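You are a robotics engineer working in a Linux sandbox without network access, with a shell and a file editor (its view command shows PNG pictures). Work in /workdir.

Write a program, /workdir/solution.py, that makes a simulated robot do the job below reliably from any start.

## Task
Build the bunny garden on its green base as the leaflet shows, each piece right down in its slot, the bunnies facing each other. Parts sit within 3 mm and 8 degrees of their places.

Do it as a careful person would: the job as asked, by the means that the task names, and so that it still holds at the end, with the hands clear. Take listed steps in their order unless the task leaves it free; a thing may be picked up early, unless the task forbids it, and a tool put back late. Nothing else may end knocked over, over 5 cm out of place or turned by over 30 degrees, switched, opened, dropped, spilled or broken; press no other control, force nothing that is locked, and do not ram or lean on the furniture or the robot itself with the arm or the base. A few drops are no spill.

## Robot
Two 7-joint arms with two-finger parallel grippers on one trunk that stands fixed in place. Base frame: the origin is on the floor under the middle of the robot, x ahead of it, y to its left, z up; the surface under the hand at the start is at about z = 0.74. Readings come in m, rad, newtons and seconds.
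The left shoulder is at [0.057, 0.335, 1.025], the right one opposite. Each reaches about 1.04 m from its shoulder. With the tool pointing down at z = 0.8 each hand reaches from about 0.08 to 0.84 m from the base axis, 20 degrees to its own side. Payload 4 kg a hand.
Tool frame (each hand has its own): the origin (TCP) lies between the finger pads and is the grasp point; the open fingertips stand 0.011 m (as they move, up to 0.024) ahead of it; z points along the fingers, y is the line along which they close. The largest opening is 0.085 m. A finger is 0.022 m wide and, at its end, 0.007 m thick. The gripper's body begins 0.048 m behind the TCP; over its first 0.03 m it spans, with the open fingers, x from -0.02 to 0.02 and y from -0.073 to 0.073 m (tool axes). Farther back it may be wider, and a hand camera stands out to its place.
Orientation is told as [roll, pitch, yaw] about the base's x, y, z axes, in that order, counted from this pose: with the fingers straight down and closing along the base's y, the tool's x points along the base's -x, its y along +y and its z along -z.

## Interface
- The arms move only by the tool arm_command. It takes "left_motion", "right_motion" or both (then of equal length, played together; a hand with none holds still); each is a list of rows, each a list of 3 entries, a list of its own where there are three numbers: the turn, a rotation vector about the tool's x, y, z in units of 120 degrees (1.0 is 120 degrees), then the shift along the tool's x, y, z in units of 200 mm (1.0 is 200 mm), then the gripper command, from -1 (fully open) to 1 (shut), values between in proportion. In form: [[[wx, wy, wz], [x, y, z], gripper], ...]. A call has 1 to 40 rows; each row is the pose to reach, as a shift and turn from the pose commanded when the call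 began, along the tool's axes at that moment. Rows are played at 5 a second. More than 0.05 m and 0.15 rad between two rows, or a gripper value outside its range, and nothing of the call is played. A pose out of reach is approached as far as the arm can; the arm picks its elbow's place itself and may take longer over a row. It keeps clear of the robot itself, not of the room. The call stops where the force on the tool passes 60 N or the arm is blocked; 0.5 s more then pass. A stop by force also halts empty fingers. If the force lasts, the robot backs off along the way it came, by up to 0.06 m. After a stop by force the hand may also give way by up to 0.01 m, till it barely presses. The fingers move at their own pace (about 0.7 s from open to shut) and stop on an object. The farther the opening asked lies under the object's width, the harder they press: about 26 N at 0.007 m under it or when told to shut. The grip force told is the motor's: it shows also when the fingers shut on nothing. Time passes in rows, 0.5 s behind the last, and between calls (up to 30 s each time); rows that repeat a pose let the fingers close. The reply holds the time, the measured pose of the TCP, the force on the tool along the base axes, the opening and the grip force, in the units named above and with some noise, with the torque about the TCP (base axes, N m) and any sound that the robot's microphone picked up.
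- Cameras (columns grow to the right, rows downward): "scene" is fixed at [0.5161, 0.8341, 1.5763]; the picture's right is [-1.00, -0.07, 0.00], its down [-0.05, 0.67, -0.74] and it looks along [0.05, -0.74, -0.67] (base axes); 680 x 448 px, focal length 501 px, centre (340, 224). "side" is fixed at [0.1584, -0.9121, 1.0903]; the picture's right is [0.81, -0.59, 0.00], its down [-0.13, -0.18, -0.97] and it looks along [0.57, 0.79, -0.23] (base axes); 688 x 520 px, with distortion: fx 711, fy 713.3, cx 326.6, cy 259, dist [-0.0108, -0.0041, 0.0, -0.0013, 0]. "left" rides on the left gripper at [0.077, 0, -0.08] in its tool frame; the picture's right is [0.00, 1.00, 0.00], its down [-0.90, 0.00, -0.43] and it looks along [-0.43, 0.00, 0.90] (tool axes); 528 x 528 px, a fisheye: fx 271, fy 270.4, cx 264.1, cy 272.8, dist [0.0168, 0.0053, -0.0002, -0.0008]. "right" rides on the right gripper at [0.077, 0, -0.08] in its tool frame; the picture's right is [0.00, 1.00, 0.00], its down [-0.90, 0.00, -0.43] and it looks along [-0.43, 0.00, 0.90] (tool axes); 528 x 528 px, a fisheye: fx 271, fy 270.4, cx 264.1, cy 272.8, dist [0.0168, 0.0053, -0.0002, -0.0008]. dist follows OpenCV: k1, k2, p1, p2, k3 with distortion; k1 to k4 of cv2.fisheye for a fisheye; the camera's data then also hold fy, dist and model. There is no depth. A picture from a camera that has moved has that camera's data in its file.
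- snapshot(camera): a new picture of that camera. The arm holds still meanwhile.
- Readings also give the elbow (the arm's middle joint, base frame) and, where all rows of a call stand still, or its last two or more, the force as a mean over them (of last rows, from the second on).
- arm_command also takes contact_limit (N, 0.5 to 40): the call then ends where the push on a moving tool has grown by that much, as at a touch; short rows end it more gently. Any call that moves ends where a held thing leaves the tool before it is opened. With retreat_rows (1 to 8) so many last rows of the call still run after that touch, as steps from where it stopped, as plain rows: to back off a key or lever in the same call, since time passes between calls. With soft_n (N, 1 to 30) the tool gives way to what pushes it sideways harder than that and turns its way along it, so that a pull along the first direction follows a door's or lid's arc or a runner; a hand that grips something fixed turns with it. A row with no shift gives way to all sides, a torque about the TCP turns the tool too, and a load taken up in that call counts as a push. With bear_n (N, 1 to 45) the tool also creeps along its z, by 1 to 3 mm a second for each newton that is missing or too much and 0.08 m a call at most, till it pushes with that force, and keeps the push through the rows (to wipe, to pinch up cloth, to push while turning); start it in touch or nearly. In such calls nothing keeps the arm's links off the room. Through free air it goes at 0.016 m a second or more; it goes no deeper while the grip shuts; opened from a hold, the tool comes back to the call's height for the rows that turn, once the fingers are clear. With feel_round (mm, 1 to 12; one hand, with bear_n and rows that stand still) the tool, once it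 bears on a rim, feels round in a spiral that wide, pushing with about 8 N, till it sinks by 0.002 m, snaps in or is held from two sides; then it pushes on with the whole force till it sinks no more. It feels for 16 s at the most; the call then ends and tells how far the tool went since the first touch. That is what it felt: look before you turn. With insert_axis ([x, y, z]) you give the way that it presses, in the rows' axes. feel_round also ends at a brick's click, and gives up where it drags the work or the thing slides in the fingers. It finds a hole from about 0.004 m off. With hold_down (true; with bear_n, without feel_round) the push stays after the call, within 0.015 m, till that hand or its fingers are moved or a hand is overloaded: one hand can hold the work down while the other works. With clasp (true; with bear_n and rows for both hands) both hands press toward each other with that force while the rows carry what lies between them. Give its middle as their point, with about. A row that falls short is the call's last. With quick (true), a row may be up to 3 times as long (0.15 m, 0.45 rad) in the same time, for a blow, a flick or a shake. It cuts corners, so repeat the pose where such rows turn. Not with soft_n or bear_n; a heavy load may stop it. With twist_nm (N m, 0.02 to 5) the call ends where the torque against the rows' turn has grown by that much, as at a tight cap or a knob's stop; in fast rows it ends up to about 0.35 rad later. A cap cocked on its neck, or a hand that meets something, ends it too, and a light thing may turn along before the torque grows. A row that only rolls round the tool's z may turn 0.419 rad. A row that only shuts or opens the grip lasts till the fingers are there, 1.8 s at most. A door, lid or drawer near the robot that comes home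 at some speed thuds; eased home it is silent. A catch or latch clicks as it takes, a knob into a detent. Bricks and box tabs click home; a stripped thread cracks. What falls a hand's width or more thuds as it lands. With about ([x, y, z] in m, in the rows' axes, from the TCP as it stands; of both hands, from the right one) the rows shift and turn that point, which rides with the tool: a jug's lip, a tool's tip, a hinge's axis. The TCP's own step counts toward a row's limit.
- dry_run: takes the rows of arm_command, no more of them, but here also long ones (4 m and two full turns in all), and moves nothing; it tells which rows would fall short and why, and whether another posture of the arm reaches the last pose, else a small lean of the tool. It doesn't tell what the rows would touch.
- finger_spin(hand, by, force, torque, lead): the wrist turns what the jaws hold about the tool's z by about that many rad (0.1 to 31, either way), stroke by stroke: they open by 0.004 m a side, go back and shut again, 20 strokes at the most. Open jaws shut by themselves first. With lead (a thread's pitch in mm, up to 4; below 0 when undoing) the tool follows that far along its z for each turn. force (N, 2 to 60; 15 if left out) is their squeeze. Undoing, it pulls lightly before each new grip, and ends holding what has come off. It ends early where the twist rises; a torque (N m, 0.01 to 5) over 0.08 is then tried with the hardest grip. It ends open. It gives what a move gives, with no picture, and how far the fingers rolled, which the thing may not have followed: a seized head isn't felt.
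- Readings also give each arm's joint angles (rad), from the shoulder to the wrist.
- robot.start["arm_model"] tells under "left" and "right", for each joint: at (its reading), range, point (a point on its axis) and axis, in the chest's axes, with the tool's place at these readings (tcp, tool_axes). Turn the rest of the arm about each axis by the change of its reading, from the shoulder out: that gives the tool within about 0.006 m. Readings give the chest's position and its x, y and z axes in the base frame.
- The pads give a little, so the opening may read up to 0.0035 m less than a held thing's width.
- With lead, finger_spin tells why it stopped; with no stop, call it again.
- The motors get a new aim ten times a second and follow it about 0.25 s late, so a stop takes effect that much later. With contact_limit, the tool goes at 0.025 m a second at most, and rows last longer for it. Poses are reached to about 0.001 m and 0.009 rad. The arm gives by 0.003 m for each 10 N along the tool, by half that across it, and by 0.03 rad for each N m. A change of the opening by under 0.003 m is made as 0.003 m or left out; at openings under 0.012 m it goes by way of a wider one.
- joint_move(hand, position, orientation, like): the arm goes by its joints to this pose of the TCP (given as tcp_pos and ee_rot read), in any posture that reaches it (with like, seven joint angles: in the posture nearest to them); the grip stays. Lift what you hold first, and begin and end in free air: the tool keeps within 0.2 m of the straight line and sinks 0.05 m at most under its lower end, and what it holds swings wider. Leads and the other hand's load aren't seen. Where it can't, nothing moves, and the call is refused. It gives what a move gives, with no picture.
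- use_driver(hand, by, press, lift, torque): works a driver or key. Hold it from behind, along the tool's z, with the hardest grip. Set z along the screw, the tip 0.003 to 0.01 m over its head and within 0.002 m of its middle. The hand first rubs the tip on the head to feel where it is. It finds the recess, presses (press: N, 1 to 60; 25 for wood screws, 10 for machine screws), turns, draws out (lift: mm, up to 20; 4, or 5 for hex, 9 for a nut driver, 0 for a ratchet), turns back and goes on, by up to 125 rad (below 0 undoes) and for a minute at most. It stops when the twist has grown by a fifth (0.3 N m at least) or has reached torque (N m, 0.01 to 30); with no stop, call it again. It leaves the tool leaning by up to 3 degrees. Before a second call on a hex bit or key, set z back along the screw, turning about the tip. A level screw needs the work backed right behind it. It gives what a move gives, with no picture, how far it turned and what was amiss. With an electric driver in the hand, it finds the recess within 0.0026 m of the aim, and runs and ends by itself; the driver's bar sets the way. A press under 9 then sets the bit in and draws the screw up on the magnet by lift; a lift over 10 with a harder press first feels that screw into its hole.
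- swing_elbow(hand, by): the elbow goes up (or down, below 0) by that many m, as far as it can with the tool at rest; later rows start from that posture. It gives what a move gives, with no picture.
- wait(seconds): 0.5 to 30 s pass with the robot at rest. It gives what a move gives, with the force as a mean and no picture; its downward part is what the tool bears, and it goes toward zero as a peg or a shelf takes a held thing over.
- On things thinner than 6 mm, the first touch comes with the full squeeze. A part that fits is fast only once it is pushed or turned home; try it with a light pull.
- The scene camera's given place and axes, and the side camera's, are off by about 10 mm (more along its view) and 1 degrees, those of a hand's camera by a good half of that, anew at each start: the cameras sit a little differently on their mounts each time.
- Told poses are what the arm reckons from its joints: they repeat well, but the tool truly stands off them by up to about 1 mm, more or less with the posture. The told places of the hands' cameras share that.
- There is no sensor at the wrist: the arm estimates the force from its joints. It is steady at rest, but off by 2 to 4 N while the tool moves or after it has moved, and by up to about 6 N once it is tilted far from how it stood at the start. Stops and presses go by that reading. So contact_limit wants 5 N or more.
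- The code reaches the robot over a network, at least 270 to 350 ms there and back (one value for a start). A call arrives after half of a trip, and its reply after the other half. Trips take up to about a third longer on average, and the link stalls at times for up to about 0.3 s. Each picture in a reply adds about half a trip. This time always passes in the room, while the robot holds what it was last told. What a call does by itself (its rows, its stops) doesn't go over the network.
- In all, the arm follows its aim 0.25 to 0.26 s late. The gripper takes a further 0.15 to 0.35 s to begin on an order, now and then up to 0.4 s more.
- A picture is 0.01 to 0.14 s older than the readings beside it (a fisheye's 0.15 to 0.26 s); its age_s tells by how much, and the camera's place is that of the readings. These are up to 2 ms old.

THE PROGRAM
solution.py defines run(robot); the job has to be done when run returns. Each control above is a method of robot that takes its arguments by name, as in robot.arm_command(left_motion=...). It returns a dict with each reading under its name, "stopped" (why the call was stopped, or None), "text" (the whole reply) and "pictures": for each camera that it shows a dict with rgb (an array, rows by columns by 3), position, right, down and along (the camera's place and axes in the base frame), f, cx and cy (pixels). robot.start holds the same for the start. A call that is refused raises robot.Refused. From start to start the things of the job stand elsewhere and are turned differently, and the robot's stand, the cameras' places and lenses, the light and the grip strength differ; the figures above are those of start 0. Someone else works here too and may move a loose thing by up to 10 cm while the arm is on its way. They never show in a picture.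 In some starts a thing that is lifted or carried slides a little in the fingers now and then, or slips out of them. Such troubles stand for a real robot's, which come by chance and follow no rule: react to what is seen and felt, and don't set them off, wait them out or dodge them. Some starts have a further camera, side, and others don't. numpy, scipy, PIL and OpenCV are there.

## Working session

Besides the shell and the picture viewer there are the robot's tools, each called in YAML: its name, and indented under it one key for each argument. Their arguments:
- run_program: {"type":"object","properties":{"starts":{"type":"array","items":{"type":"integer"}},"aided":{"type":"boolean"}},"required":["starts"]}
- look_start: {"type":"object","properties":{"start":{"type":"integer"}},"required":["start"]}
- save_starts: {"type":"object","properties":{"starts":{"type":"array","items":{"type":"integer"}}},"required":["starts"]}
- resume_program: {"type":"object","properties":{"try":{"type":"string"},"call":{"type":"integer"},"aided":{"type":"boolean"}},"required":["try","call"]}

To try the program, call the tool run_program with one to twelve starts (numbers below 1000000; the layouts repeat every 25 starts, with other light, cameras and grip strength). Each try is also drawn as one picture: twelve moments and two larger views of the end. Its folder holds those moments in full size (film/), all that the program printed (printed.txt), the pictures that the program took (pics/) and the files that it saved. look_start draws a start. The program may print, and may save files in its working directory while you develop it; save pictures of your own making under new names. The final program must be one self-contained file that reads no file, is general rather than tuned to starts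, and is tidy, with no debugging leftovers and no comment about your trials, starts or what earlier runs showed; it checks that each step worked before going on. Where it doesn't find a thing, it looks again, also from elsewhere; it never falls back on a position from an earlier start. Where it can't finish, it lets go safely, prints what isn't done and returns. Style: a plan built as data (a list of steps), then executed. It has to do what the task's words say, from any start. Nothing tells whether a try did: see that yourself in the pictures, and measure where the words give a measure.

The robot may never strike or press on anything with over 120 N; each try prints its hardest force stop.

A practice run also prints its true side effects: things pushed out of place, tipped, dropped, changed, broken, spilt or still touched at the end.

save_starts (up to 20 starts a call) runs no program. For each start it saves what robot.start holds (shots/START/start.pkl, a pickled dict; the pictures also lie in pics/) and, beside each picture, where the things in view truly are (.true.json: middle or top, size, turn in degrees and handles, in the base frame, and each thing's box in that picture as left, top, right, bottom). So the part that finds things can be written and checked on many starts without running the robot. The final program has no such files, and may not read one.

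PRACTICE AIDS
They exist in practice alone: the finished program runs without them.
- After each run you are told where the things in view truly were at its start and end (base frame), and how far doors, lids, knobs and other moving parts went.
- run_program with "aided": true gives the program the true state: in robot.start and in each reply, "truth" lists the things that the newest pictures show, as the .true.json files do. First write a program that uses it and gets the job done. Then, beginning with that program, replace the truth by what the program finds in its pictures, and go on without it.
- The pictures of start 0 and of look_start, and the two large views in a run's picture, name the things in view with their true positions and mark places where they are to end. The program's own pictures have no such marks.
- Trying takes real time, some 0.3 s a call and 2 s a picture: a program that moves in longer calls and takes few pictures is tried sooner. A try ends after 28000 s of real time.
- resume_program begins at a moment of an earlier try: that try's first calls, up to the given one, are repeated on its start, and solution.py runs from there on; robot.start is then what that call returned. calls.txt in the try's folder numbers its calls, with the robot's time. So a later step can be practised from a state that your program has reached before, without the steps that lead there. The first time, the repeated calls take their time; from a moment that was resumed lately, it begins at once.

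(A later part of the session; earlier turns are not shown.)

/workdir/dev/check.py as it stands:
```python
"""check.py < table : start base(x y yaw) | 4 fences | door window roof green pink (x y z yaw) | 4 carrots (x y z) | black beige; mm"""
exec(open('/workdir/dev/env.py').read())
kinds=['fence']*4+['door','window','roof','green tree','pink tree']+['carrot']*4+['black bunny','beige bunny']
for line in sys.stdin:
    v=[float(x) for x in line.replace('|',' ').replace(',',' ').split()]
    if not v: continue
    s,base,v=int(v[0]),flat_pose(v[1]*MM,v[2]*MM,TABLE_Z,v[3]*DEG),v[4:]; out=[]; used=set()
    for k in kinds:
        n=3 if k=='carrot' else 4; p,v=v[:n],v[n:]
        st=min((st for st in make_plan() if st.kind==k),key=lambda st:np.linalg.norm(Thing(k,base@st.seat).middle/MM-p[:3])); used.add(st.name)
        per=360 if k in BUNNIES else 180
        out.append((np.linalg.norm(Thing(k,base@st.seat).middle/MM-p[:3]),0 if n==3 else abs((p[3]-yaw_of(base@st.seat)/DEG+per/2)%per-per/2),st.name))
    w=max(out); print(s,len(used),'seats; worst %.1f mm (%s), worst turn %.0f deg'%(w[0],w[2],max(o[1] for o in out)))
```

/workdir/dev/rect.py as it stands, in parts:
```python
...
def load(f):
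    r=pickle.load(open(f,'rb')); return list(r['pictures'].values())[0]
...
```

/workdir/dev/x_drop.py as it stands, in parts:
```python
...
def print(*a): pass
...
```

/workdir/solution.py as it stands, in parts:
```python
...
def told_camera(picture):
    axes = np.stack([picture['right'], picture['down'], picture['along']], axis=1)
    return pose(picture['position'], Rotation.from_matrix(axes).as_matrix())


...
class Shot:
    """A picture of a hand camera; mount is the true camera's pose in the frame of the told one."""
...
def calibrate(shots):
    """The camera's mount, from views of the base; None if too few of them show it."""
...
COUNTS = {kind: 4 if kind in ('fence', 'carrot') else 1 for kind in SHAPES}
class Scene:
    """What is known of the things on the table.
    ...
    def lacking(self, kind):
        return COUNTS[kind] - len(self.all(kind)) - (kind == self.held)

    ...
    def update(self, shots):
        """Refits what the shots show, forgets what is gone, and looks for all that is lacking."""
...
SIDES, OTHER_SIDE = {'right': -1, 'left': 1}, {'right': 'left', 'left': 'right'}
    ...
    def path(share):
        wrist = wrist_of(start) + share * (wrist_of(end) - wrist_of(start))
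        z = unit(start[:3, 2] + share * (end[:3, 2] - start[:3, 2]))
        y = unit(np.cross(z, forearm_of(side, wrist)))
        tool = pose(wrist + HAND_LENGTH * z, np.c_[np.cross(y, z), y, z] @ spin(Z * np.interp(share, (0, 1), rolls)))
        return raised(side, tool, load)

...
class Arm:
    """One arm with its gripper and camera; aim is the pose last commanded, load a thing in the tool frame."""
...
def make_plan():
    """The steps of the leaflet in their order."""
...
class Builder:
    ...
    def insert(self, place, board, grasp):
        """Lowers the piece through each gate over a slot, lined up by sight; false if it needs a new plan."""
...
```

run_program:
  starts: [100,101,102,103,104,105,106,107,108,109]

```text
start 100: the program ran to its end; ended at 1467 s after 663 calls; force stops 0; side effects: none; picture: runs/028_start100/film.png
truly, at the start (base frame, m): garden base middle [0.667, -0.07, 0.75], turned 170.0 degrees; picket fence middle [0.671, 0.241, 0.771], turned -92.0 degrees; picket fence middle [0.715, 0.239, 0.771], turned -92.0 degrees; picket fence middle [0.759, 0.237, 0.771], turned -92.0 degrees; picket fence middle [0.803, 0.236, 0.771], turned -92.0 degrees; hutch door wall middle [0.666, 0.107, 0.782], turned -92.0 degrees; hutch window wall middle [0.71, 0.105, 0.782], turned -92.0 degrees; hutch roof middle [0.778, -0.417, 0.776], turned 43.0 degrees; green tree half middle [0.754, 0.103, 0.799], turned -92.0 degrees; pink tree half middle [0.798, 0.101, 0.799], turned -92.0 degrees; wooden carrot middle [0.631, -0.29, 0.772], turned -96.0 degrees; wooden carrot middle [0.678, -0.489, 0.769], turned -9.0 degrees; wooden carrot middle [0.577, -0.434, 0.769], turned -82.0 degrees; wooden carrot middle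 [0.615, -0.439, 0.772], turned -96.0 degrees; black garden bunny middle [0.608, -0.329, 0.775], turned 156.0 degrees; beige garden bunny middle [0.776, -0.296, 0.775], turned -82.0 degrees
truly, at the end (base frame, m): garden base middle [0.63, -0.068, 0.75], turned 171.0 degrees; picket fence middle [0.673, -0.152, 0.779], turned -9.0 degrees; picket fence middle [0.564, -0.135, 0.779], turned -9.0 degrees; picket fence middle [0.743, -0.098, 0.779], turned -99.0 degrees; picket fence middle [0.514, -0.062, 0.779], turned -99.0 degrees; hutch door wall middle [0.687, -0.079, 0.79], turned -8.0 degrees; hutch window wall middle [0.68, -0.124, 0.79], turned 171.0 degrees; hutch roof middle [0.683, -0.101, 0.822], turned 172.0 degrees; green tree half middle [0.565, -0.084, 0.807], turned -9.0 degrees; pink tree half middle [0.565, -0.085, 0.807], turned -99.0 degrees; wooden carrot middle [0.696, -0.014, 0.78], turned -155.0 degrees; wooden carrot middle [0.728, -0.019, 0.78], turned -110.0 degrees; wooden carrot middle [0.663, -0.008, 0.78], turned 90.0 degrees; wooden carrot middle [0.631, -0.003, 0.78], turned -79.0 degrees; black garden bunny middle [0.684, -0.047, 0.776], turned -10.0 degrees; beige garden bunny middle [0.571, -0.004, 0.776], turned 171.0 degrees
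The bunny garden is built.

start 101: the program ran to its end; ended at 1381 s after 636 calls; force stops 0; side effects: none; picture: runs/028_start101/film.png
truly, at the start (base frame, m): garden base middle [0.634, -0.06, 0.75], turned -95.0 degrees; picket fence middle [0.585, 0.278, 0.771], turned -90.0 degrees; picket fence middle [0.629, 0.278, 0.771], turned -90.0 degrees; picket fence middle [0.673, 0.278, 0.771], turned -90.0 degrees; picket fence middle [0.717, 0.278, 0.771], turned -90.0 degrees; hutch door wall middle [0.585, 0.144, 0.782], turned -90.0 degrees; hutch window wall middle [0.629, 0.144, 0.782], turned -90.0 degrees; hutch roof middle [0.71, -0.393, 0.776], turned -90.0 degrees; green tree half middle [0.673, 0.144, 0.799], turned -90.0 degrees; pink tree half middle [0.717, 0.144, 0.799], turned -90.0 degrees; wooden carrot middle [0.541, -0.279, 0.769], turned 55.0 degrees; wooden carrot middle [0.58, -0.316, 0.772], turned -90.0 degrees; wooden carrot middle [0.543, -0.236, 0.769], turned 121.0 degrees; wooden carrot middle [0.759, -0.264, 0.769], turned -19.0 degrees; black garden bunny middle [0.623, -0.328, 0.775], turned -112.0 degrees; beige garden bunny middle [0.732, -0.313, 0.775], turned 1.0 degrees
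truly, at the end (base frame, m): garden base middle [0.634, -0.06, 0.75], turned -95.0 degrees; picket fence middle [0.714, -0.012, 0.779], turned -95.0 degrees; picket fence middle [0.704, -0.121, 0.779], turned -95.0 degrees; picket fence middle [0.655, 0.055, 0.779], turned -5.0 degrees; picket fence middle [0.636, -0.177, 0.779], turned -5.0 degrees; hutch door wall middle [0.64, -0.003, 0.79], turned -95.0 degrees; hutch window wall middle [0.687, -0.007, 0.79], turned -95.0 degrees; hutch roof middle [0.665, -0.005, 0.822], turned -95.0 degrees; green tree half middle [0.654, -0.124, 0.807], turned -95.0 degrees; pink tree half middle [0.654, -0.124, 0.807], turned -5.0 degrees; wooden carrot middle [0.569, -0.064, 0.78], turned 97.0 degrees; wooden carrot middle [0.572, -0.031, 0.779], turned 21.0 degrees; wooden carrot middle [0.575, 0.002, 0.78], turned 22.0 degrees; wooden carrot middle [0.577, 0.035, 0.78], turned -8.0 degrees; black garden bunny middle [0.609, -0.007, 0.776], turned 85.0 degrees; beige garden bunny middle [0.574, -0.124, 0.776], turned -95.0 degrees
roof: the roof is not where it was
carrot 4: the pink tree is not where it was
The bunny garden is built.

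start 102: the program ran to its end; ended at 1215 s after 619 calls; force stops 0; side effects: none; picture: runs/028_start102/film.png
truly, at the start (base frame, m): garden base middle [0.678, -0.004, 0.75], turned -95.0 degrees; picket fence middle [0.575, 0.348, 0.771], turned -90.0 degrees; picket fence middle [0.619, 0.348, 0.771], turned -90.0 degrees; picket fence middle [0.663, 0.348, 0.771], turned -90.0 degrees; picket fence middle [0.707, 0.347, 0.771], turned -90.0 degrees; hutch door wall middle [0.574, 0.214, 0.782], turned -90.0 degrees; hutch window wall middle [0.618, 0.214, 0.782], turned -90.0 degrees; hutch roof middle [0.707, -0.327, 0.771], turned -33.0 degrees; green tree half middle [0.662, 0.213, 0.799], turned -90.0 degrees; pink tree half middle [0.706, 0.213, 0.799], turned -90.0 degrees; wooden carrot middle [0.513, -0.161, 0.769], turned 4.0 degrees; wooden carrot middle [0.607, -0.396, 0.769], turned -123.0 degrees; wooden carrot middle [0.545, -0.298, 0.772], turned -93.0 degrees; wooden carrot middle [0.704, -0.402, 0.769], turned 84.0 degrees; black garden bunny middle [0.581, -0.133, 0.763], turned 166.0 degrees; beige garden bunny middle [0.653, -0.188, 0.775], turned 132.0 degrees
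truly, at the end (base frame, m): garden base middle [0.678, -0.004, 0.75], turned -95.0 degrees; picket fence middle [0.758, 0.044, 0.779], turned -95.0 degrees; picket fence middle [0.749, -0.066, 0.779], turned -95.0 degrees; picket fence middle [0.699, 0.11, 0.779], turned -5.0 degrees; picket fence middle [0.68, -0.121, 0.779], turned -5.0 degrees; hutch door wall middle [0.685, 0.053, 0.79], turned -95.0 degrees; hutch window wall middle [0.731, 0.049, 0.79], turned -95.0 degrees; hutch roof middle [0.708, 0.051, 0.822], turned -95.0 degrees; green tree half middle [0.698, -0.069, 0.807], turned -95.0 degrees; pink tree half middle [0.699, -0.069, 0.807], turned -5.0 degrees; wooden carrot middle [0.622, 0.09, 0.78], turned 167.0 degrees; wooden carrot middle [0.619, 0.058, 0.78], turned -53.0 degrees; wooden carrot middle [0.613, -0.008, 0.78], turned 34.0 degrees; wooden carrot middle [0.616, 0.024, 0.78], turned -165.0 degrees; black garden bunny middle [0.653, 0.048, 0.776], turned 85.0 degrees; beige garden bunny middle [0.618, -0.068, 0.776], turned -95.0 degrees
The bunny garden is built.

start 103: the program ran to its end; ended at 1566 s after 777 calls; force stops 0; side effects: none; picture: runs/028_start103/film.png
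truly, at the start (base frame, m): garden base middle [0.677, 0.001, 0.75], turned -85.0 degrees; picket fence middle [0.575, 0.339, 0.771], turned -87.0 degrees; picket fence middle [0.619, 0.341, 0.771], turned -87.0 degrees; picket fence middle [0.663, 0.343, 0.771], turned -87.0 degrees; picket fence middle [0.707, 0.345, 0.771], turned -87.0 degrees; hutch door wall middle [0.582, 0.205, 0.782], turned -87.0 degrees; hutch window wall middle [0.626, 0.207, 0.782], turned -87.0 degrees; hutch roof middle [0.776, -0.334, 0.771], turned 153.0 degrees; green tree half middle [0.67, 0.209, 0.799], turned -87.0 degrees; pink tree half middle [0.714, 0.211, 0.799], turned -87.0 degrees; wooden carrot middle [0.536, -0.423, 0.749], turned 46.0 degrees; wooden carrot middle [0.562, -0.166, 0.769], turned -33.0 degrees; wooden carrot middle [0.568, -0.254, 0.769], turned 52.0 degrees; wooden carrot middle [0.682, -0.151, 0.769], turned -81.0 degrees; black garden bunny middle [0.634, -0.23, 0.775], turned -168.0 degrees; beige garden bunny middle [0.702, -0.239, 0.775], turned -117.0 degrees
truly, at the end (base frame, m): garden base middle [0.677, 0.001, 0.75], turned -85.0 degrees; picket fence middle [0.747, 0.063, 0.779], turned 95.0 degrees; picket fence middle [0.757, -0.047, 0.779], turned -85.0 degrees; picket fence middle [0.678, 0.117, 0.779], turned 5.0 degrees; picket fence middle [0.699, -0.114, 0.779], turned 5.0 degrees; hutch door wall middle [0.673, 0.059, 0.79], turned -85.0 degrees; hutch window wall middle [0.719, 0.063, 0.79], turned -85.0 degrees; hutch roof middle [0.695, 0.061, 0.822], turned 95.0 degrees; green tree half middle [0.708, -0.058, 0.807], turned -85.0 degrees; pink tree half middle [0.708, -0.058, 0.807], turned 5.0 degrees; wooden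 carrot middle [0.614, -0.014, 0.78], turned -73.0 degrees; wooden carrot middle [0.61, 0.019, 0.78], turned 49.0 degrees; wooden carrot middle [0.607, 0.051, 0.78], turned 26.0 degrees; wooden carrot middle [0.604, 0.085, 0.78], turned 26.0 degrees; black garden bunny middle [0.643, 0.048, 0.776], turned 96.0 degrees; beige garden bunny middle [0.629, -0.072, 0.776], turned -84.0 degrees
beige bunny: the pink tree is not where it was
carrot 1: the fence is not where it was
carrot 2: the carrot does not lie in the fingers as it should
The bunny garden is built.

start 104: the program ran to its end; ended at 1343 s after 620 calls; force stops 0; side effects: none; picture: runs/028_start104/film.png
truly, at the start (base frame, m): garden base middle [0.678, -0.023, 0.75], turned -86.0 degrees; picket fence middle [0.552, 0.303, 0.771], turned -84.0 degrees; picket fence middle [0.595, 0.308, 0.771], turned -84.0 degrees; picket fence middle [0.639, 0.313, 0.771], turned -84.0 degrees; picket fence middle [0.683, 0.317, 0.771], turned -84.0 degrees; hutch door wall middle [0.567, 0.17, 0.782], turned -84.0 degrees; hutch window wall middle [0.61, 0.174, 0.782], turned -84.0 degrees; hutch roof middle [0.744, -0.404, 0.771], turned 4.0 degrees; green tree half middle [0.654, 0.179, 0.799], turned -84.0 degrees; pink tree half middle [0.698, 0.184, 0.799], turned -84.0 degrees; wooden carrot middle [0.54, -0.276, 0.769], turned 171.0 degrees; wooden carrot middle [0.55, -0.19, 0.769], turned 88.0 degrees; wooden carrot middle [0.601, -0.35, 0.772], turned -91.0 degrees; wooden carrot middle [0.6, -0.4, 0.772], turned -91.0 degrees; black garden bunny middle [0.631, -0.296, 0.775], turned -3.0 degrees; beige garden bunny middle [0.709, -0.259, 0.775], turned 81.0 degrees
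truly, at the end (base frame, m): garden base middle [0.678, -0.023, 0.75], turned -86.0 degrees; picket fence middle [0.681, 0.093, 0.779], turned -176.0 degrees; picket fence middle [0.757, -0.073, 0.779], turned -86.0 degrees; picket fence middle [0.698, -0.138, 0.779], turned 4.0 degrees; picket fence middle [0.749, 0.037, 0.779], turned -86.0 degrees; hutch door wall middle [0.676, 0.035, 0.79], turned -86.0 degrees; hutch window wall middle [0.722, 0.038, 0.79], turned -86.0 degrees; hutch roof middle [0.7, 0.036, 0.822], turned 94.0 degrees; green tree half middle [0.707, -0.084, 0.807], turned -86.0 degrees; pink tree half middle [0.708, -0.083, 0.807], turned 4.0 degrees; wooden carrot middle [0.61, 0.029, 0.78], turned 158.0 degrees; wooden carrot middle [0.607, 0.062, 0.78], turned 122.0 degrees; wooden carrot middle [0.614, -0.037, 0.78], turned 0.0 degrees; wooden carrot middle [0.612, -0.004, 0.78], turned -72.0 degrees; black garden bunny middle [0.646, 0.024, 0.776], turned 94.0 degrees; beige garden bunny middle [0.628, -0.095, 0.776], turned -86.0 degrees
The bunny garden is built.

start 105: the program ran to its end; ended at 1175 s after 586 calls; force stops 0; side effects: none; picture: runs/028_start105/film.png
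truly, at the start (base frame, m): garden base middle [0.649, -0.024, 0.75], turned -175.0 degrees; picket fence middle [0.637, 0.347, 0.771], turned -92.0 degrees; picket fence middle [0.681, 0.346, 0.771], turned -92.0 degrees; picket fence middle [0.725, 0.345, 0.771], turned -92.0 degrees; picket fence middle [0.769, 0.343, 0.771], turned -92.0 degrees; hutch door wall middle [0.632, 0.214, 0.782], turned -92.0 degrees; hutch window wall middle [0.676, 0.212, 0.782], turned -92.0 degrees; hutch roof middle [0.739, -0.332, 0.776], turned -91.0 degrees; green tree half middle [0.72, 0.21, 0.799], turned -92.0 degrees; pink tree half middle [0.764, 0.209, 0.799], turned -92.0 degrees; wooden carrot middle [0.726, -0.157, 0.769], turned -164.0 degrees; wooden carrot middle [0.572, -0.274, 0.769], turned 15.0 degrees; wooden carrot middle [0.795, -0.211, 0.769], turned 81.0 degrees; wooden carrot middle [0.574, -0.186, 0.769], turned -168.0 degrees; black garden bunny middle [0.664, -0.188, 0.775], turned -62.0 degrees; beige garden bunny middle [0.721, -0.253, 0.775], turned 25.0 degrees
truly, at the end (base frame, m): garden base middle [0.649, -0.024, 0.75], turned -175.0 degrees; picket fence middle [0.711, -0.094, 0.779], turned 5.0 degrees; picket fence middle [0.601, -0.105, 0.779], turned 6.0 degrees; picket fence middle [0.765, -0.024, 0.779], turned -85.0 degrees; picket fence middle [0.535, -0.046, 0.779], turned 95.0 degrees; hutch door wall middle [0.707, -0.02, 0.79], turned 6.0 degrees; hutch window wall middle [0.711, -0.066, 0.79], turned 6.0 degrees; hutch roof middle [0.709, -0.043, 0.822], turned 6.0 degrees; green tree half middle [0.589, -0.055, 0.807], turned 6.0 degrees; pink tree half middle [0.589, -0.056, 0.807], turned -84.0 degrees; wooden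 carrot middle [0.666, 0.043, 0.779], turned -144.0 degrees; wooden carrot middle [0.633, 0.039, 0.78], turned 141.0 degrees; wooden carrot middle [0.699, 0.046, 0.78], turned 7.0 degrees; wooden carrot middle [0.732, 0.049, 0.78], turned -174.0 degrees; black garden bunny middle [0.696, 0.01, 0.776], turned 6.0 degrees; beige garden bunny middle [0.576, 0.024, 0.776], turned -174.0 degrees
The bunny garden is built.

start 106: the program ran to its end; ended at 1403 s after 674 calls; force stops 0; side effects: none; picture: runs/028_start106/film.png
truly, at the start (base frame, m): garden base middle [0.64, -0.073, 0.75], turned 172.0 degrees; picket fence middle [0.627, 0.262, 0.771], turned -94.0 degrees; picket fence middle [0.671, 0.259, 0.771], turned -94.0 degrees; picket fence middle [0.714, 0.257, 0.771], turned -94.0 degrees; picket fence middle [0.758, 0.254, 0.771], turned -94.0 degrees; hutch door wall middle [0.618, 0.128, 0.782], turned -94.0 degrees; hutch window wall middle [0.662, 0.126, 0.782], turned -94.0 degrees; hutch roof middle [0.741, -0.437, 0.771], turned -90.0 degrees; green tree half middle [0.706, 0.123, 0.799], turned -94.0 degrees; pink tree half middle [0.75, 0.12, 0.799], turned -94.0 degrees; wooden carrot middle [0.535, -0.317, 0.769], turned 145.0 degrees; wooden carrot middle [0.753, -0.319, 0.769], turned 61.0 degrees; wooden carrot middle [0.569, -0.372, 0.772], turned -93.0 degrees; wooden carrot middle [0.525, -0.376, 0.769], turned 143.0 degrees; black garden bunny middle [0.612, -0.243, 0.775], turned 128.0 degrees; beige garden bunny middle [0.712, -0.195, 0.751], turned 175.0 degrees
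truly, at the end (base frame, m): garden base middle [0.641, -0.072, 0.75], turned 172.0 degrees; picket fence middle [0.685, -0.155, 0.779], turned -8.0 degrees; picket fence middle [0.577, -0.14, 0.779], turned 172.0 degrees; picket fence middle [0.755, -0.1, 0.779], turned -98.0 degrees; picket fence middle [0.525, -0.069, 0.779], turned -97.0 degrees; hutch door wall middle [0.699, -0.082, 0.79], turned 173.0 degrees; hutch window wall middle [0.693, -0.128, 0.79], turned -8.0 degrees; hutch roof middle [0.696, -0.105, 0.822], turned -7.0 degrees; green tree half middle [0.577, -0.09, 0.807], turned -8.0 degrees; pink tree half middle [0.577, -0.09, 0.807], turned -98.0 degrees; wooden carrot middle [0.738, -0.021, 0.78], turned 108.0 degrees; wooden carrot middle [0.706, -0.016, 0.78], turned -9.0 degrees; wooden carrot middle [0.64, -0.008, 0.78], turned -175.0 degrees; wooden carrot middle [0.673, -0.012, 0.78], turned -103.0 degrees; black garden bunny middle [0.695, -0.05, 0.776], turned -8.0 degrees; beige garden bunny middle [0.581, -0.01, 0.776], turned 172.0 degrees
The bunny garden is built.

start 107: the simulator could not run this start; take another

start 108: the simulator could not run this start; take another

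start 109: the simulator could not run this start; take another
```

```bash
cd /workdir && python dev/check.py <<'E'
100 630 -68 171 | 673 -152 779 -9, 564 -135 779 -9, 743 -98 779 -99, 514 -62 779 -99 | 687 -79 790 -8, 680 -124 790 171, 683 -101 822 172, 565 -84 807 -9, 565 -85 807 -99 | 696 -14 780, 728 -19 780, 663 -8 780, 631 -3 780 | 684 -47 776 -10, 571 -4 776 171
101 634 -60 -95 | 714 -12 779 -95, 704 -121 779 -95, 655 55 779 -5, 636 -177 779 -5 | 640 -3 790 -95, 687 -7 790 -95, 665 -5 822 -95, 654 -124 807 -95, 654 -124 807 -5 | 569 -64 780, 572 -31 779, 575 2 780, 577 35 780 | 609 -7 776 85, 574 -124 776 -95
102 678 -4 -95 | 758 44 779 -95, 749 -66 779 -95, 699 110 779 -5, 680 -121 779 -5 | 685 53 790 -95, 731 49 790 -95, 708 51 822 -95, 698 -69 807 -95, 699 -69 807 -5 | 622 90 780, 619 58 780, 613 -8 780, 616 24 780 | 653 48 776 85, 618 -68 776 -95
103 677 1 -85 | 747 63 779 95, 757 -47 779 -85, 678 117 779 5, 699 -114 779 5 | 673 59 790 -85, 719 63 790 -85, 695 61 822 95, 708 -58 807 -85, 708 -58 807 5 | 614 -14 780, 610 19 780, 607 51 780, 604 85 780 | 643 48 776 96, 629 -72 776 -84
104 678 -23 -86 | 681 93 779 -176, 757 -73 779 -86, 698 -138 779 4, 749 37 779 -86 | 676 35 790 -86, 722 38 790 -86, 700 36 822 94, 707 -84 807 -86, 708 -83 807 4 | 610 29 780, 607 62 780, 614 -37 780, 612 -4 780 | 646 24 776 94, 628 -95 776 -86
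105 649 -24 -175 | 711 -94 779 5, 601 -105 779 6, 765 -24 779 -85, 535 -46 779 95 | 707 -20 790 6, 711 -66 790 6, 709 -43 822 6, 589 -55 807 6, 589 -56 807 -84 | 666 43 779, 633 39 780, 699 46 780, 732 49 780 | 696 10 776 6, 576 24 776 -174
106 641 -72 172 | 685 -155 779 -8, 577 -140 779 172, 755 -100 779 -98, 525 -69 779 -97 | 699 -82 790 173, 693 -128 790 -8, 696 -105 822 -7, 577 -90 807 -8, 577 -90 807 -98 | 738 -21 780, 706 -16 780, 640 -8 780, 673 -12 780 | 695 -50 776 -8, 581 -10 776 172
E
ls -d runs/028*; ls runs/028_start100 runs/028_start100/film; ls runs/028_start100/pics | tail -10; ls runs/028_start107 2>/dev/null; free -m; df -h /workdir /tmp | tail -2
```

```text
100 15 seats; worst 2.1 mm (pink tree), worst turn 1 deg
101 15 seats; worst 2.4 mm (roof), worst turn 0 deg
102 15 seats; worst 1.9 mm (pink tree), worst turn 0 deg
103 15 seats; worst 1.4 mm (carrot 2), worst turn 1 deg
104 15 seats; worst 2.4 mm (roof), worst turn 0 deg
105 15 seats; worst 1.8 mm (carrot 4), worst turn 1 deg
106 15 seats; worst 2.3 mm (right fence), worst turn 1 deg
runs/028_start100
runs/028_start101
runs/028_start102
runs/028_start103
runs/028_start104
runs/028_start105
runs/028_start106
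runs/028_start107
runs/028_start108
runs/028_start109
runs/028_start100:
calls.txt
film
film.png
pics
printed.txt
solution.py

runs/028_start100/film:
00_0s.png
01_54s.png
02_94s.png
03_159s.png
04_222s.png
05_349s.png
06_490s.png
07_727s.png
08_851s.png
09_1055s.png
10_1236s.png
11_1467s.png
712_left.json
712_left.png
716_right.json
716_right.png
719_right.json
719_right.png
721_right.json
721_right.png
723_right.json
723_right.png
pics
printed.txt
solution.py
               total        used        free      shared  buff/cache   available
Mem:            3984         398        3360          13         474        3585
Swap:              0           0           0
/dev/vda        252G  9.5G   72G  12% /
/dev/vda        252G  9.5G   72G  12% /
```

View /workdir/runs/028_start100/film.png

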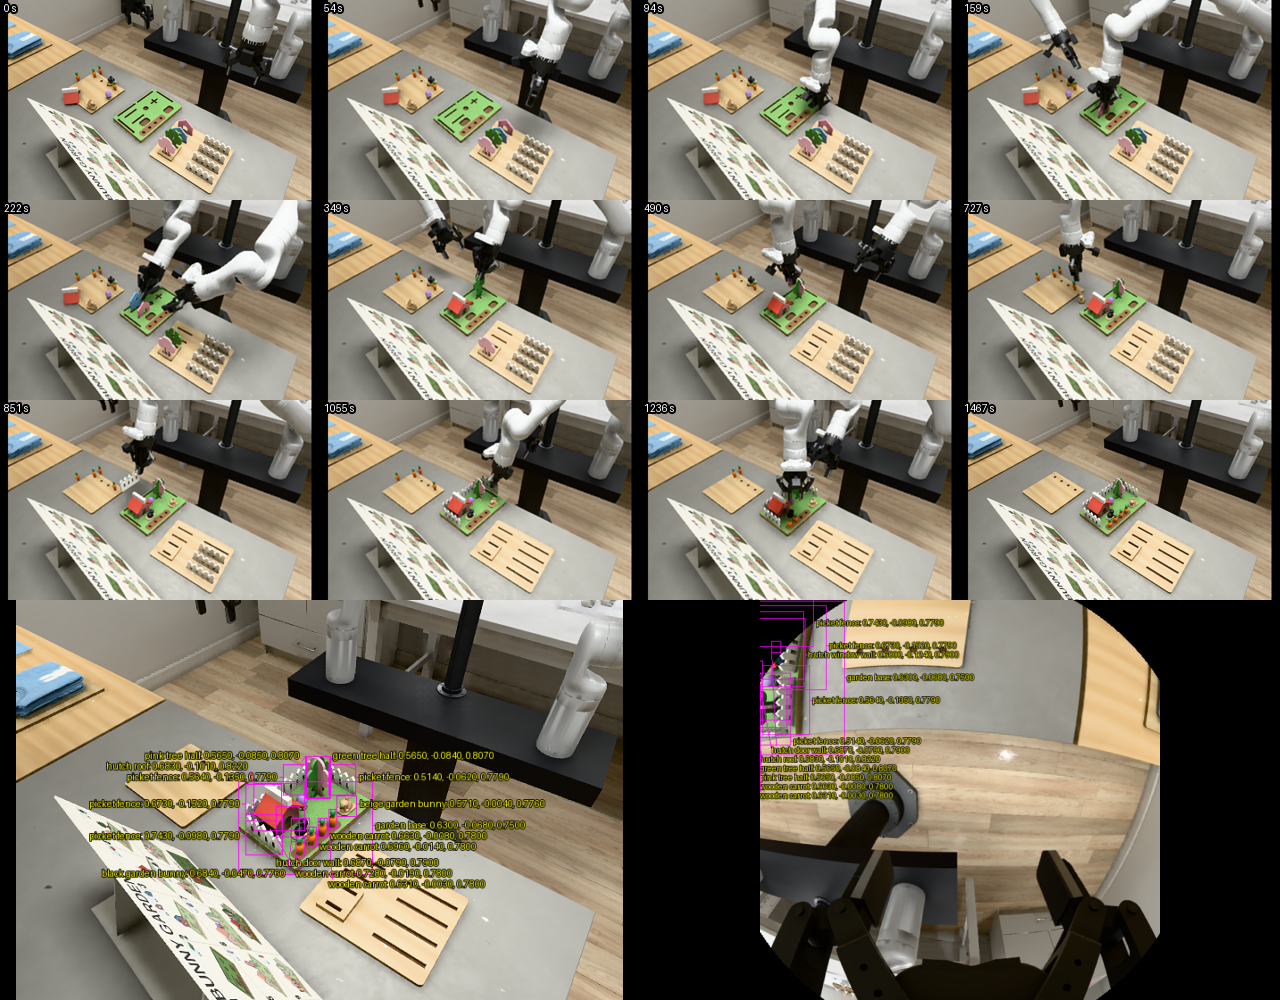

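```bash
cd /workdir && for s in 106 107 108 109; do echo "== $s"; ls -la --time-style=full-iso runs/028_start$s; cat runs/028_start$s/printed.txt 2>/dev/null; ls runs/028_start$s/pics 2>/dev/null | wc -l;  ls -lt --time-style=full-iso runs/028_start$s/pics 2>/dev/null| sed -n '2,3p;$p'; done; dmesg 2>/dev/null | tail -5; ps aux --sort=-rss | head -5
```

```text
== 106
total 1688
drwxr-xr-x   4 agent agent    4096 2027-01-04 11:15:40.948161526 +0000 .
drwxr-xr-x 101 agent agent    4096 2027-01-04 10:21:06.572078726 +0000 ..
-rw-r--r--   1 agent agent   15229 1970-01-01 00:00:00.000000000 +0000 calls.txt
drwxr-xr-x   2 agent agent    4096 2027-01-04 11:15:40.896161525 +0000 film
-rw-r--r--   1 agent agent 1538689 1970-01-01 00:00:00.000000000 +0000 film.png
drwxr-xr-x   2 agent agent   20480 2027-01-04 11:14:48.352160196 +0000 pics
-rw-r--r--   1 agent agent      27 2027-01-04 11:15:03.060160568 +0000 printed.txt
-rw-r--r--   1 agent agent  131420 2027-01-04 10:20:43.715010083 +0000 solution.py
The bunny garden is built.
466
-rw-r--r-- 1 agent agent    273 1970-01-01 00:00:00.000000000 +0000 000_left.json
-rw-r--r-- 1 agent agent 363507 1970-01-01 00:00:00.000000000 +0000 000_left.png
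-rw-r--r-- 1 agent agent 433605 1970-01-01 00:00:00.000000000 +0000 731_right.png
== 107
total 148
drwxr-xr-x   4 agent agent   4096 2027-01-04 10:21:06.992078737 +0000 .
drwxr-xr-x 101 agent agent   4096 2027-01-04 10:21:06.572078726 +0000 ..
drwxr-xr-x   2 agent agent   4096 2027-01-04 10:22:28.044080786 +0000 .link
drwxr-xr-x   2 agent agent   4096 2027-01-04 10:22:28.040504199 +0000 pics
-rw-r--r--   1 agent agent      0 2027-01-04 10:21:06.901071839 +0000 printed.txt
-rw-r--r--   1 agent agent 131420 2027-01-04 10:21:06.584078727 +0000 solution.py
36
-rw-r--r-- 1 agent agent    273 1970-01-01 00:00:00.000000000 +0000 000_left.json
-rw-r--r-- 1 agent agent 414911 1970-01-01 00:00:00.000000000 +0000 000_left.png
-rw-r--r-- 1 agent agent 408807 1970-01-01 00:00:00.000000000 +0000 041_left.png
== 108
total 148
drwxr-xr-x   4 agent agent   4096 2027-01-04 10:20:20.308077556 +0000 .
drwxr-xr-x 101 agent agent   4096 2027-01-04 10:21:06.572078726 +0000 ..
drwxr-xr-x   2 agent agent   4096 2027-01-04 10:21:40.244206359 +0000 .link
drwxr-xr-x   2 agent agent   4096 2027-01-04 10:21:40.243850970 +0000 pics
-rw-r--r--   1 agent agent      0 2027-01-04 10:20:20.146327173 +0000 printed.txt
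-rw-r--r--   1 agent agent 131420 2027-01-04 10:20:19.835366834 +0000 solution.py
36
-rw-r--r-- 1 agent agent    271 1970-01-01 00:00:00.000000000 +0000 000_left.json
-rw-r--r-- 1 agent agent 385526 1970-01-01 00:00:00.000000000 +0000 000_left.png
-rw-r--r-- 1 agent agent 383121 1970-01-01 00:00:00.000000000 +0000 041_left.png
== 109
total 148
drwxr-xr-x   4 agent agent   4096 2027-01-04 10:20:44.024078156 +0000 .
drwxr-xr-x 101 agent agent   4096 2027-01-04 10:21:06.572078726 +0000 ..
drwxr-xr-x   2 agent agent   4096 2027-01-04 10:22:01.280564675 +0000 .link
drwxr-xr-x   2 agent agent   4096 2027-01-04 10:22:01.280072646 +0000 pics
-rw-r--r--   1 agent agent      0 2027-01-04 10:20:43.980095747 +0000 printed.txt
-rw-r--r--   1 agent agent 131420 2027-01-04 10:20:43.687720267 +0000 solution.py
36
-rw-r--r-- 1 agent agent    269 1970-01-01 00:00:00.000000000 +0000 000_left.json
-rw-r--r-- 1 agent agent 426160 1970-01-01 00:00:00.000000000 +0000 000_left.png
-rw-r--r-- 1 agent agent 437049 1970-01-01 00:00:00.000000000 +0000 041_left.png
USER       PID %CPU %MEM    VSZ   RSS TTY      STAT START   TIME COMMAND
root         1  0.4  0.3  66688 14368 ?        S<Ll Jan03   4:01 /process_api --firecracker-init --addr 0.0.0.0:2024 --max-ws-buffer-size 32768 --block-local-connections --log-vsock-port 5002 --control-vsock-port 5001 --listen-vsock-port 2024 --tcp-readiness-only --auth-required
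agent    31282  0.0  0.1   7112  4216 ?        R    11:24   0:00 ps aux --sort=-rss
agent     1164  0.0  0.0   5940  3400 ?        Ss   Jan03   0:00 bash /dev/fd/3
```

```bash
cd /workdir && cat runs/028_start107/pics/041_left.json; echo; for s in 100 101 102 103 104 105 106; do stat -c '%y %n' runs/028_start$s/printed.txt; done; cat > dev/replay_survey.py <<'E'
import os,sys,glob,json,time,resource,pickle
os.environ['OMP_NUM_THREADS']='1'; os.environ['OPENBLAS_NUM_THREADS']='1'
sys.path.insert(0,'/workdir')
from solution import *
st=pickle.load(open('/workdir/shots/0/start.pkl','rb'))
class R: start=st
for run in sys.argv[1:]:
    t0=time.process_time(); shots=[]
    for side in SIDES:
        arm=Arm(R,side); own=[]
        for f in sorted(glob.glob(f'/workdir/runs/{run}/pics/*_{side}.png'))[1:8]:
            p=json.load(open(f[:-3]+'json')); p['rgb']=cv2.imread(f)[...,::-1].copy()
            own.append(Shot(p,told_camera(p)@arm.tool_in_camera,0.085,np.eye(4)))
        m=calibrate(own); shots+=own
    sc=Scene([(s.kind,s.seat) for s in make_plan()]); sc.update(shots)
    print(run,len(sc.things),'things; lacking',{k:sc.lacking(k) for k in COUNTS if sc.lacking(k)},'%.0f s'%(time.process_time()-t0),'peak %d MB'%(resource.getrusage(0).ru_maxrss/1024),flush=True)
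E
timeout 500 python dev/replay_survey.py 028_start107 028_start108 028_start109 028_start106
```

```text
{"position": [0.6248, 0.3418, 1.0534], "right": [0.9061, -0.343, 0.2478], "down": [-0.4122, -0.8478, 0.3335], "along": [0.0958, -0.4044, -0.9095], "f": 271.0, "cx": 264.1, "cy": 272.8, "fy": 270.4, "dist": [0.0168, 0.0053, -0.0002, -0.0008], "model": "fisheye", "age_s": 0.196}
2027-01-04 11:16:57.296163457 +0000 runs/028_start100/printed.txt
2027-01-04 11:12:55.716157348 +0000 runs/028_start101/printed.txt
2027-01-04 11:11:44.220155540 +0000 runs/028_start102/printed.txt
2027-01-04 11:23:36.444173551 +0000 runs/028_start103/printed.txt
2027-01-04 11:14:14.776159347 +0000 runs/028_start104/printed.txt
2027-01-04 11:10:40.824153937 +0000 runs/028_start105/printed.txt
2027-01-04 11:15:03.060160568 +0000 runs/028_start106/printed.txt
028_start107 20 things; lacking {} 25 s peak 478 MB
028_start108 20 things; lacking {} 30 s peak 521 MB
028_start109 20 things; lacking {} 22 s peak 521 MB
028_start106 20 things; lacking {} 24 s peak 521 MB
```

```bash
cd /workdir && sed -n 414,640p solution.py
```

```text
class Shot:
    """A picture of a hand camera; mount is the true camera's pose in the frame of the told one."""

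    def __init__(self, picture, tool, gap, mount):
        self.lens, self.told = picture, told_camera(picture)
        self.tool, self.camera = tool, self.told @ mount
        self.hand = Thing('hand', tool, Shape(hand_shape(round(gap / MM)).solids[:9]))
        self.maps = {}
        rgb = np.asarray(picture['rgb'], np.float32)
        self.image = cv2.GaussianBlur(rgb / self.table_colour(rgb), (0, 0), 0.6)

    def table_colour(self, rgb):
        grid = np.mgrid[0.5:0.85:0.01, -0.55:0.55:0.01, TABLE_Z:TABLE_Z + 0.5].reshape(3, -1).T
        pixels = self.project(grid)
        colours = look_up(rgb, pixels)[self.in_view(pixels)]
        grey = colours[(np.ptp(colours, axis=1) < 0.18 * colours.max(1)) & (colours.min(1) > 60) & (colours.max(1) < 250)]
        return np.median(grey, axis=0) if len(grey) > 40 else np.float32([160, 160, 160])

    def project(self, points):
        local = (points - self.camera[:3, 3]) @ self.camera[:3, :3]
        across = np.maximum(np.hypot(local[..., 0], local[..., 1]), 1e-9)
        angle = np.minimum(np.arctan2(across, local[..., 2]), 1.5)
        scale = angle * np.polyval([*self.lens['dist'][::-1], 1], angle ** 2) / across
        return local[..., :2] * scale[..., None] * (self.lens['f'], self.lens['fy']) + (self.lens['cx'], self.lens['cy'])

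    def gradient(self, points):
        """Pixels per metre that the points move along each axis."""
        return (self.project(points[..., None, :] + np.eye(3) * 1e-5) - self.project(points)[..., None, :]) / 1e-5

    def in_view(self, pixels):
        rows, columns = self.lens['rgb'].shape[:2]
        radius = np.hypot(pixels[..., 0] - self.lens['cx'], pixels[..., 1] - self.lens['cy'])
        return (radius < 1.07 * self.lens['f']) & np.all((pixels > 4) & (pixels < (columns - 5, rows - 5)), axis=-1)

    def likeness(self, colour):
        """How well each pixel fits a colour, from 0 to 1."""
        if colour not in self.maps:
            hue, saturation, value = cv2.split(cv2.cvtColor(self.image, cv2.COLOR_RGB2HSV))
            windows = COLOURS[colour]
            if colour == 'beige':
                wood = (self.likeness('wood') > 0.9) * ramp(hue, 31, 33) * ramp(hue, 46, 42) * ramp(saturation, 0.5, 0.42)
                hue = hue - cv2.blur(wood * (hue - WOOD_HUE), (91, 91)) / (cv2.blur(wood, (91, 91)) + 0.03)
            if windows[0] != ANY:
                middle = np.mean(windows[0])
                hue = (hue - middle + 180) % 360 + middle - 180
            fits = [ramp(v, a, b) * ramp(v, d, c) for v, (a, b, c, d) in zip((hue, saturation, value), windows)]
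            self.maps[colour] = np.prod(fits, axis=0).astype(np.float32)
        return self.maps[colour]

    def move(self, correction):
        self.camera, self.tool = correction @ self.camera, correction @ self.tool
        self.hand.pose = self.tool

    def cover(self, things, colours=None):
        """The pixels that these things take up, or those in which they show one of these colours."""
        mask = np.zeros(self.image.shape[:2], np.uint8)
        parts = [(thing.kind in FIXTURES, carry(thing.pose, solid.wires), solid.colour)
                 for thing in things for solid in thing.shape.solids]
        parts.sort(key=lambda part: (part[0], -part[1][:, 2].max() if part[0]
                                     else np.linalg.norm(part[1].mean(0) - self.camera[:3, 3])))
        for _, wires, colour in reversed(parts):
            pixels = self.project(wires).round().astype(np.int32)
            cv2.fillConvexPoly(mask, cv2.convexHull(pixels), int(colours is None or colour in colours))
        return cv2.dilate(mask, np.ones((7, 7), np.uint8))

    def stains(self, colour, things):
        """How much each pixel has a colour that no known thing accounts for; white has to stand out from the table."""
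        values = self.likeness(colour) * (1 - self.cover(things, (colour, *MISTAKEN_FOR.get(colour, ()), 'paper')))
        if colour == 'white':
            covered, brightness = self.cover(things), self.image.mean(-1)
            bare = values * self.unblocked * (1 - covered)
            table = cv2.blur(bare * brightness, (131, 131)) / (cv2.blur(bare, (131, 131)) + 1e-6)
            values *= np.maximum(cv2.erode(covered, np.ones((11, 11), np.uint8)), ramp(brightness - table, 0.06, 0.2))
            values *= 1 - 0.9 * self.likeness('wood')
        return values

    @cached_property
    def image_with_beige(self):
        return np.dstack([self.image, 0.2 * cv2.GaussianBlur(self.likeness('beige'), (0, 0), 0.8)])

    @cached_property
    def unblocked(self):
        pixels = np.indices(self.image.shape[:2])[::-1].transpose(1, 2, 0)
        return (self.in_view(pixels) & (self.cover([self.hand]) == 0)).astype(np.float32)


class Outline:
    """The edges of a thing that a shot should show, as points with outward normals a pixel or half a millimetre long."""

    def __init__(self, shot, thing, others):
        place, stretch, first, second, colour, mark = thing.shape.edges
        sight = unit(carry(inverse(thing.pose), shot.camera[:3, 3]) - place)
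        facing = np.stack([dot(first, sight), dot(second, sight)])
        rim = ~mark & (facing[0] * facing[1] < 0)
        crease = ~mark & (facing.min(0) > 0.15) & (dot(first, second) < 0.3)
        keep = rim | crease | mark & (facing[0] > 0.2)
        across = np.cross(stretch, sight)[keep]
        outward = unit(across) * np.sign(dot(across, np.where(mark[:, None], second, first + second)[keep]))[:, None]
        points, outward = carry(thing.pose, place[keep]), outward @ thing.pose[:3, :3].T
        finest = np.linalg.norm(points - shot.camera[:3, 3], axis=1) / shot.lens['f']
        pixel = np.maximum(finest, 0.5 * MM)
        nudge = outward * pixel[:, None]
        probes = np.vstack([points, points - 1.5 * nudge, points + 1.5 * nudge, points - 4 * nudge, points + 4 * nudge])
        cover, seen, owner = (part.reshape(5, -1) for part in cast(shot.camera[:3, 3], probes, [thing, shot.hand, *others]))
        colour, rim, mark = colour[keep], rim[keep], mark[keep]
        clear = (cover[0] < 1.5 * MM) & ~((seen == 'hand') & (cover > 0)).any(0) & shot.in_view(shot.project(points))
        clear &= mark | (owner[1] == 0) & (seen[1] == colour) & ~(rim & (owner[2] == 0) & (seen[2] == colour))
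        clear &= ~((colour == 'black') & (seen[2] == 'hand')) & ~((colour == 'beige') & (owner[2] == 0))
        alike = np.array([out == own or out in ALIKE.get(own, ()) for own, out in zip(colour, seen[2])], bool)
        self.shot, self.points, self.colours = shot, points[clear], colour[clear]
        self.image = shot.image_with_beige if 'beige' in colour else shot.image
        self.distinct, self.leeway = (mark | ~alike)[clear], np.hypot(1.1, 0.8 * MM / pixel[clear])
        self.weights = (np.linalg.norm(across, axis=1) / pixel * np.where(rim & ~alike | mark, 1, 0.5))[clear]
        self.pixels, self.slopes = shot.project(self.points), shot.gradient(self.points)
        normals, zoom = unit(np.einsum('ni,nij->nj', outward[clear], self.slopes)), (pixel / finest)[clear, None]
        self.normals, self.pulls = normals * zoom, np.einsum('nij,nj->ni', self.slopes, normals) / zoom

    def evidence(self, pixels, width):
        """How much the picture looks like these edges at the pixels (places by points by 2), from 0 to 1."""
        inner, outer = pixels - width * self.normals, pixels + width * self.normals
        step = np.linalg.norm(look_up(self.image, outer) - look_up(self.image, inner), axis=-1)
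        score = step ** 2 / (step ** 2 + 0.12 ** 2)
        for colour in np.unique(self.colours):
            chosen, likeness = self.colours == colour, self.shot.likeness(colour)
            inside = look_up(likeness, inner[:, chosen])
            if colour == 'beige':
                inside = np.maximum(inside, 0.6 * look_up(self.shot.likeness('wood'), inner[:, chosen]))
            score[:, chosen] *= 1 - 0.85 * self.distinct[chosen] * look_up(likeness, outer[:, chosen])
            if colour == 'black':
                dark, light = (look_up(self.image, side[:, chosen]).max(-1) + 0.03 for side in (inner, outer))
                score[:, chosen] = np.maximum(score[:, chosen], 0.7 * ramp(light / dark, 1.15, 1.6))
            score[:, chosen] *= inside
        return score

    def offsets(self, span):
        """How far out along its normal each edge is found, in pixels, and how clearly."""
        steps = np.arange(-span, span + 0.1, 0.5)
        pixels = self.pixels + steps[:, None, None] * self.normals
        slope = np.linalg.norm(look_up(self.image, pixels + 0.7 * self.normals)
                               - look_up(self.image, pixels - 0.7 * self.normals), axis=-1)
        peak = (slope[1:-1] >= slope[:-2]) & (slope[1:-1] > slope[2:])
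        clarity = (self.evidence(pixels, 1.8) * ramp(slope, 0.02, 0.08))[1:-1] * peak
        best = (clarity * np.exp(-(steps[1:-1, None] / span) ** 2)).argmax(0)
        column = np.arange(len(best))
        before, at, after = (slope[best + k, column] for k in range(3))
        fine = np.clip(0.25 * (before - after) / np.minimum(before - 2 * at + after, -1e-6), -0.25, 0.25)
        return steps[best + 1] + fine, clarity[best, column]


@dataclass
class Fit:
    pose: np.ndarray
    support: float
    length: float
    information: np.ndarray

    @property
    def merit(self):
        return self.support * self.length / (self.length + 100)


def outlines_of(thing, shots, others):
    others = [other for other in others if other is not thing]
    outlines = [Outline(shot, thing, others) for shot in shots]
    return [outline for outline in outlines if len(outline.points) > 3]


def belief(shift, turn, axes=np.eye(3), pivot=np.zeros(3)):
    """The information matrix for these spreads (mm, degrees) along and about the axes, at a pivot off the middle."""
    spread = np.r_[np.ones(3) * shift * MM, np.ones(3) * turn * DEG]
    frame = np.block([[axes, np.zeros((3, 3))], [np.cross(pivot, axes.T).T, axes]])
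    return frame @ np.diag(spread ** -2.0) @ frame.T


def refine(thing, shots, others, prior, spans=(6, 3, 2), anchor=None):
    """Fits the thing's pose to the edges in the shots; the prior holds it to the anchor pose."""
    trial = Thing(thing.kind, thing.pose, thing.shape)
    anchor = Thing(thing.kind, thing.pose if anchor is None else anchor, thing.shape)
    others = [other for other in others if other is not thing]
    for span in spans:
        outlines = outlines_of(trial, shots, others)
        if not outlines:
            return Fit(trial.pose, 0.0, 0.0, prior)
        found, clarity = np.hstack([outline.offsets(span) for outline in outlines])
        weights = np.hstack([outline.weights for outline in outlines])
        pull = np.vstack([outline.pulls for outline in outlines])
        rows = np.c_[pull, np.cross(np.vstack([outline.points for outline in outlines]) - trial.middle, pull)]
        drift = np.r_[trial.middle - anchor.middle, spin_of(trial.pose[:3, :3] @ anchor.pose[:3, :3].T)]
        step = np.zeros(6)
        for scale in np.geomspace(span / 2, max(span / 6, 0.45), 5):
            trust = 0.5 * weights * clarity / (1 + ((found - rows @ step) / scale) ** 2) ** 2
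            information = rows.T * trust @ rows + prior
            step = np.linalg.solve(information, rows.T @ (trust * found) - prior @ drift)
        trial.pose = shifted(turned(trial.pose, step[3:], trial.middle), step[:3])
    agreement = clarity * np.exp(-((found - rows @ step) / np.hstack([outline.leeway for outline in outlines])) ** 2)
    main = np.hstack([outline.colours for outline in outlines]) == thing.shape.solids[0].colour
    support = weights @ agreement / weights.sum()
    support = min(support, (1.3 * (weights * main) @ agreement + 2 * support) / (weights @ main + 2))
    return Fit(trial.pose, support, weights.sum(), information)


def shift_grid(level, upward, step):
    axes = [np.arange(-round(span / step), round(span / step) + 1) * step * MM for span in (level, level, upward)]
    return np.stack(np.meshgrid(*axes), axis=-1).reshape(-1, 3)


def search(kind, poses, shifts, shots, others, width=2.2):
    """For each pose the shift at which the thing's outline fits best; the best first."""
    ranked = []
    for start in poses:
        total, length = np.zeros(len(shifts)), 20.0
        for outline in outlines_of(Thing(kind, start), shots, others):
            pixels = outline.pixels + (shifts @ outline.slopes).swapaxes(0, 1)
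            total += outline.evidence(pixels, width) @ outline.weights
            length += outline.weights.sum()
        ranked.append((total.max() / length, shifted(start, shifts[total.argmax()])))
    return sorted(ranked, key=lambda entry: -entry[0])


# ---------------------------------------------------------------- finding things

CELL = 4 * MM
GRID = np.stack(np.meshgrid(np.arange(0.38, 1.08, CELL), np.arange(-0.72, 0.72, CELL), indexing='ij'), axis=-1)
MAIN_COLOUR = {kind: shape.solids[0].colour for kind, shape in SHAPES.items()}
LOOSE, ON_BOARD, LEVEL = belief(6, 12), belief((4, 4, 1), (0.15, 0.15, 3)), belief((3, 3, 0.5), (0.7, 0.7, 5))
DIRECTIONS = Rotation.random(400, 0).apply(Z)
GONE, FOUND, SURE, PLAIN = 0.2, 0.3, 0.5, 0.6
```

```bash
cd /workdir && grep -n "lru_cache\|cached_property" solution.py; python - <<'E'
import resource
def r(): return resource.getrusage(0).ru_maxrss//1024
import numpy, cv2; print(r())
from scipy import ndimage; from scipy.optimize import least_squares; from scipy.spatial import ConvexHull; print(r())
import solution; print(r())
E
```

```text
9:from functools import cached_property, lru_cache, partial, reduce
133:    @cached_property
178:    @cached_property
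182:    @cached_property
189:    @cached_property
328:@lru_cache(maxsize=None)
490:    @cached_property
494:    @cached_property
816:@lru_cache(maxsize=None)
1291:@lru_cache(maxsize=None)
1309:@lru_cache(maxsize=None)
1366:@lru_cache(maxsize=None)
1694:    @lru_cache(maxsize=None)
42
90
107
```

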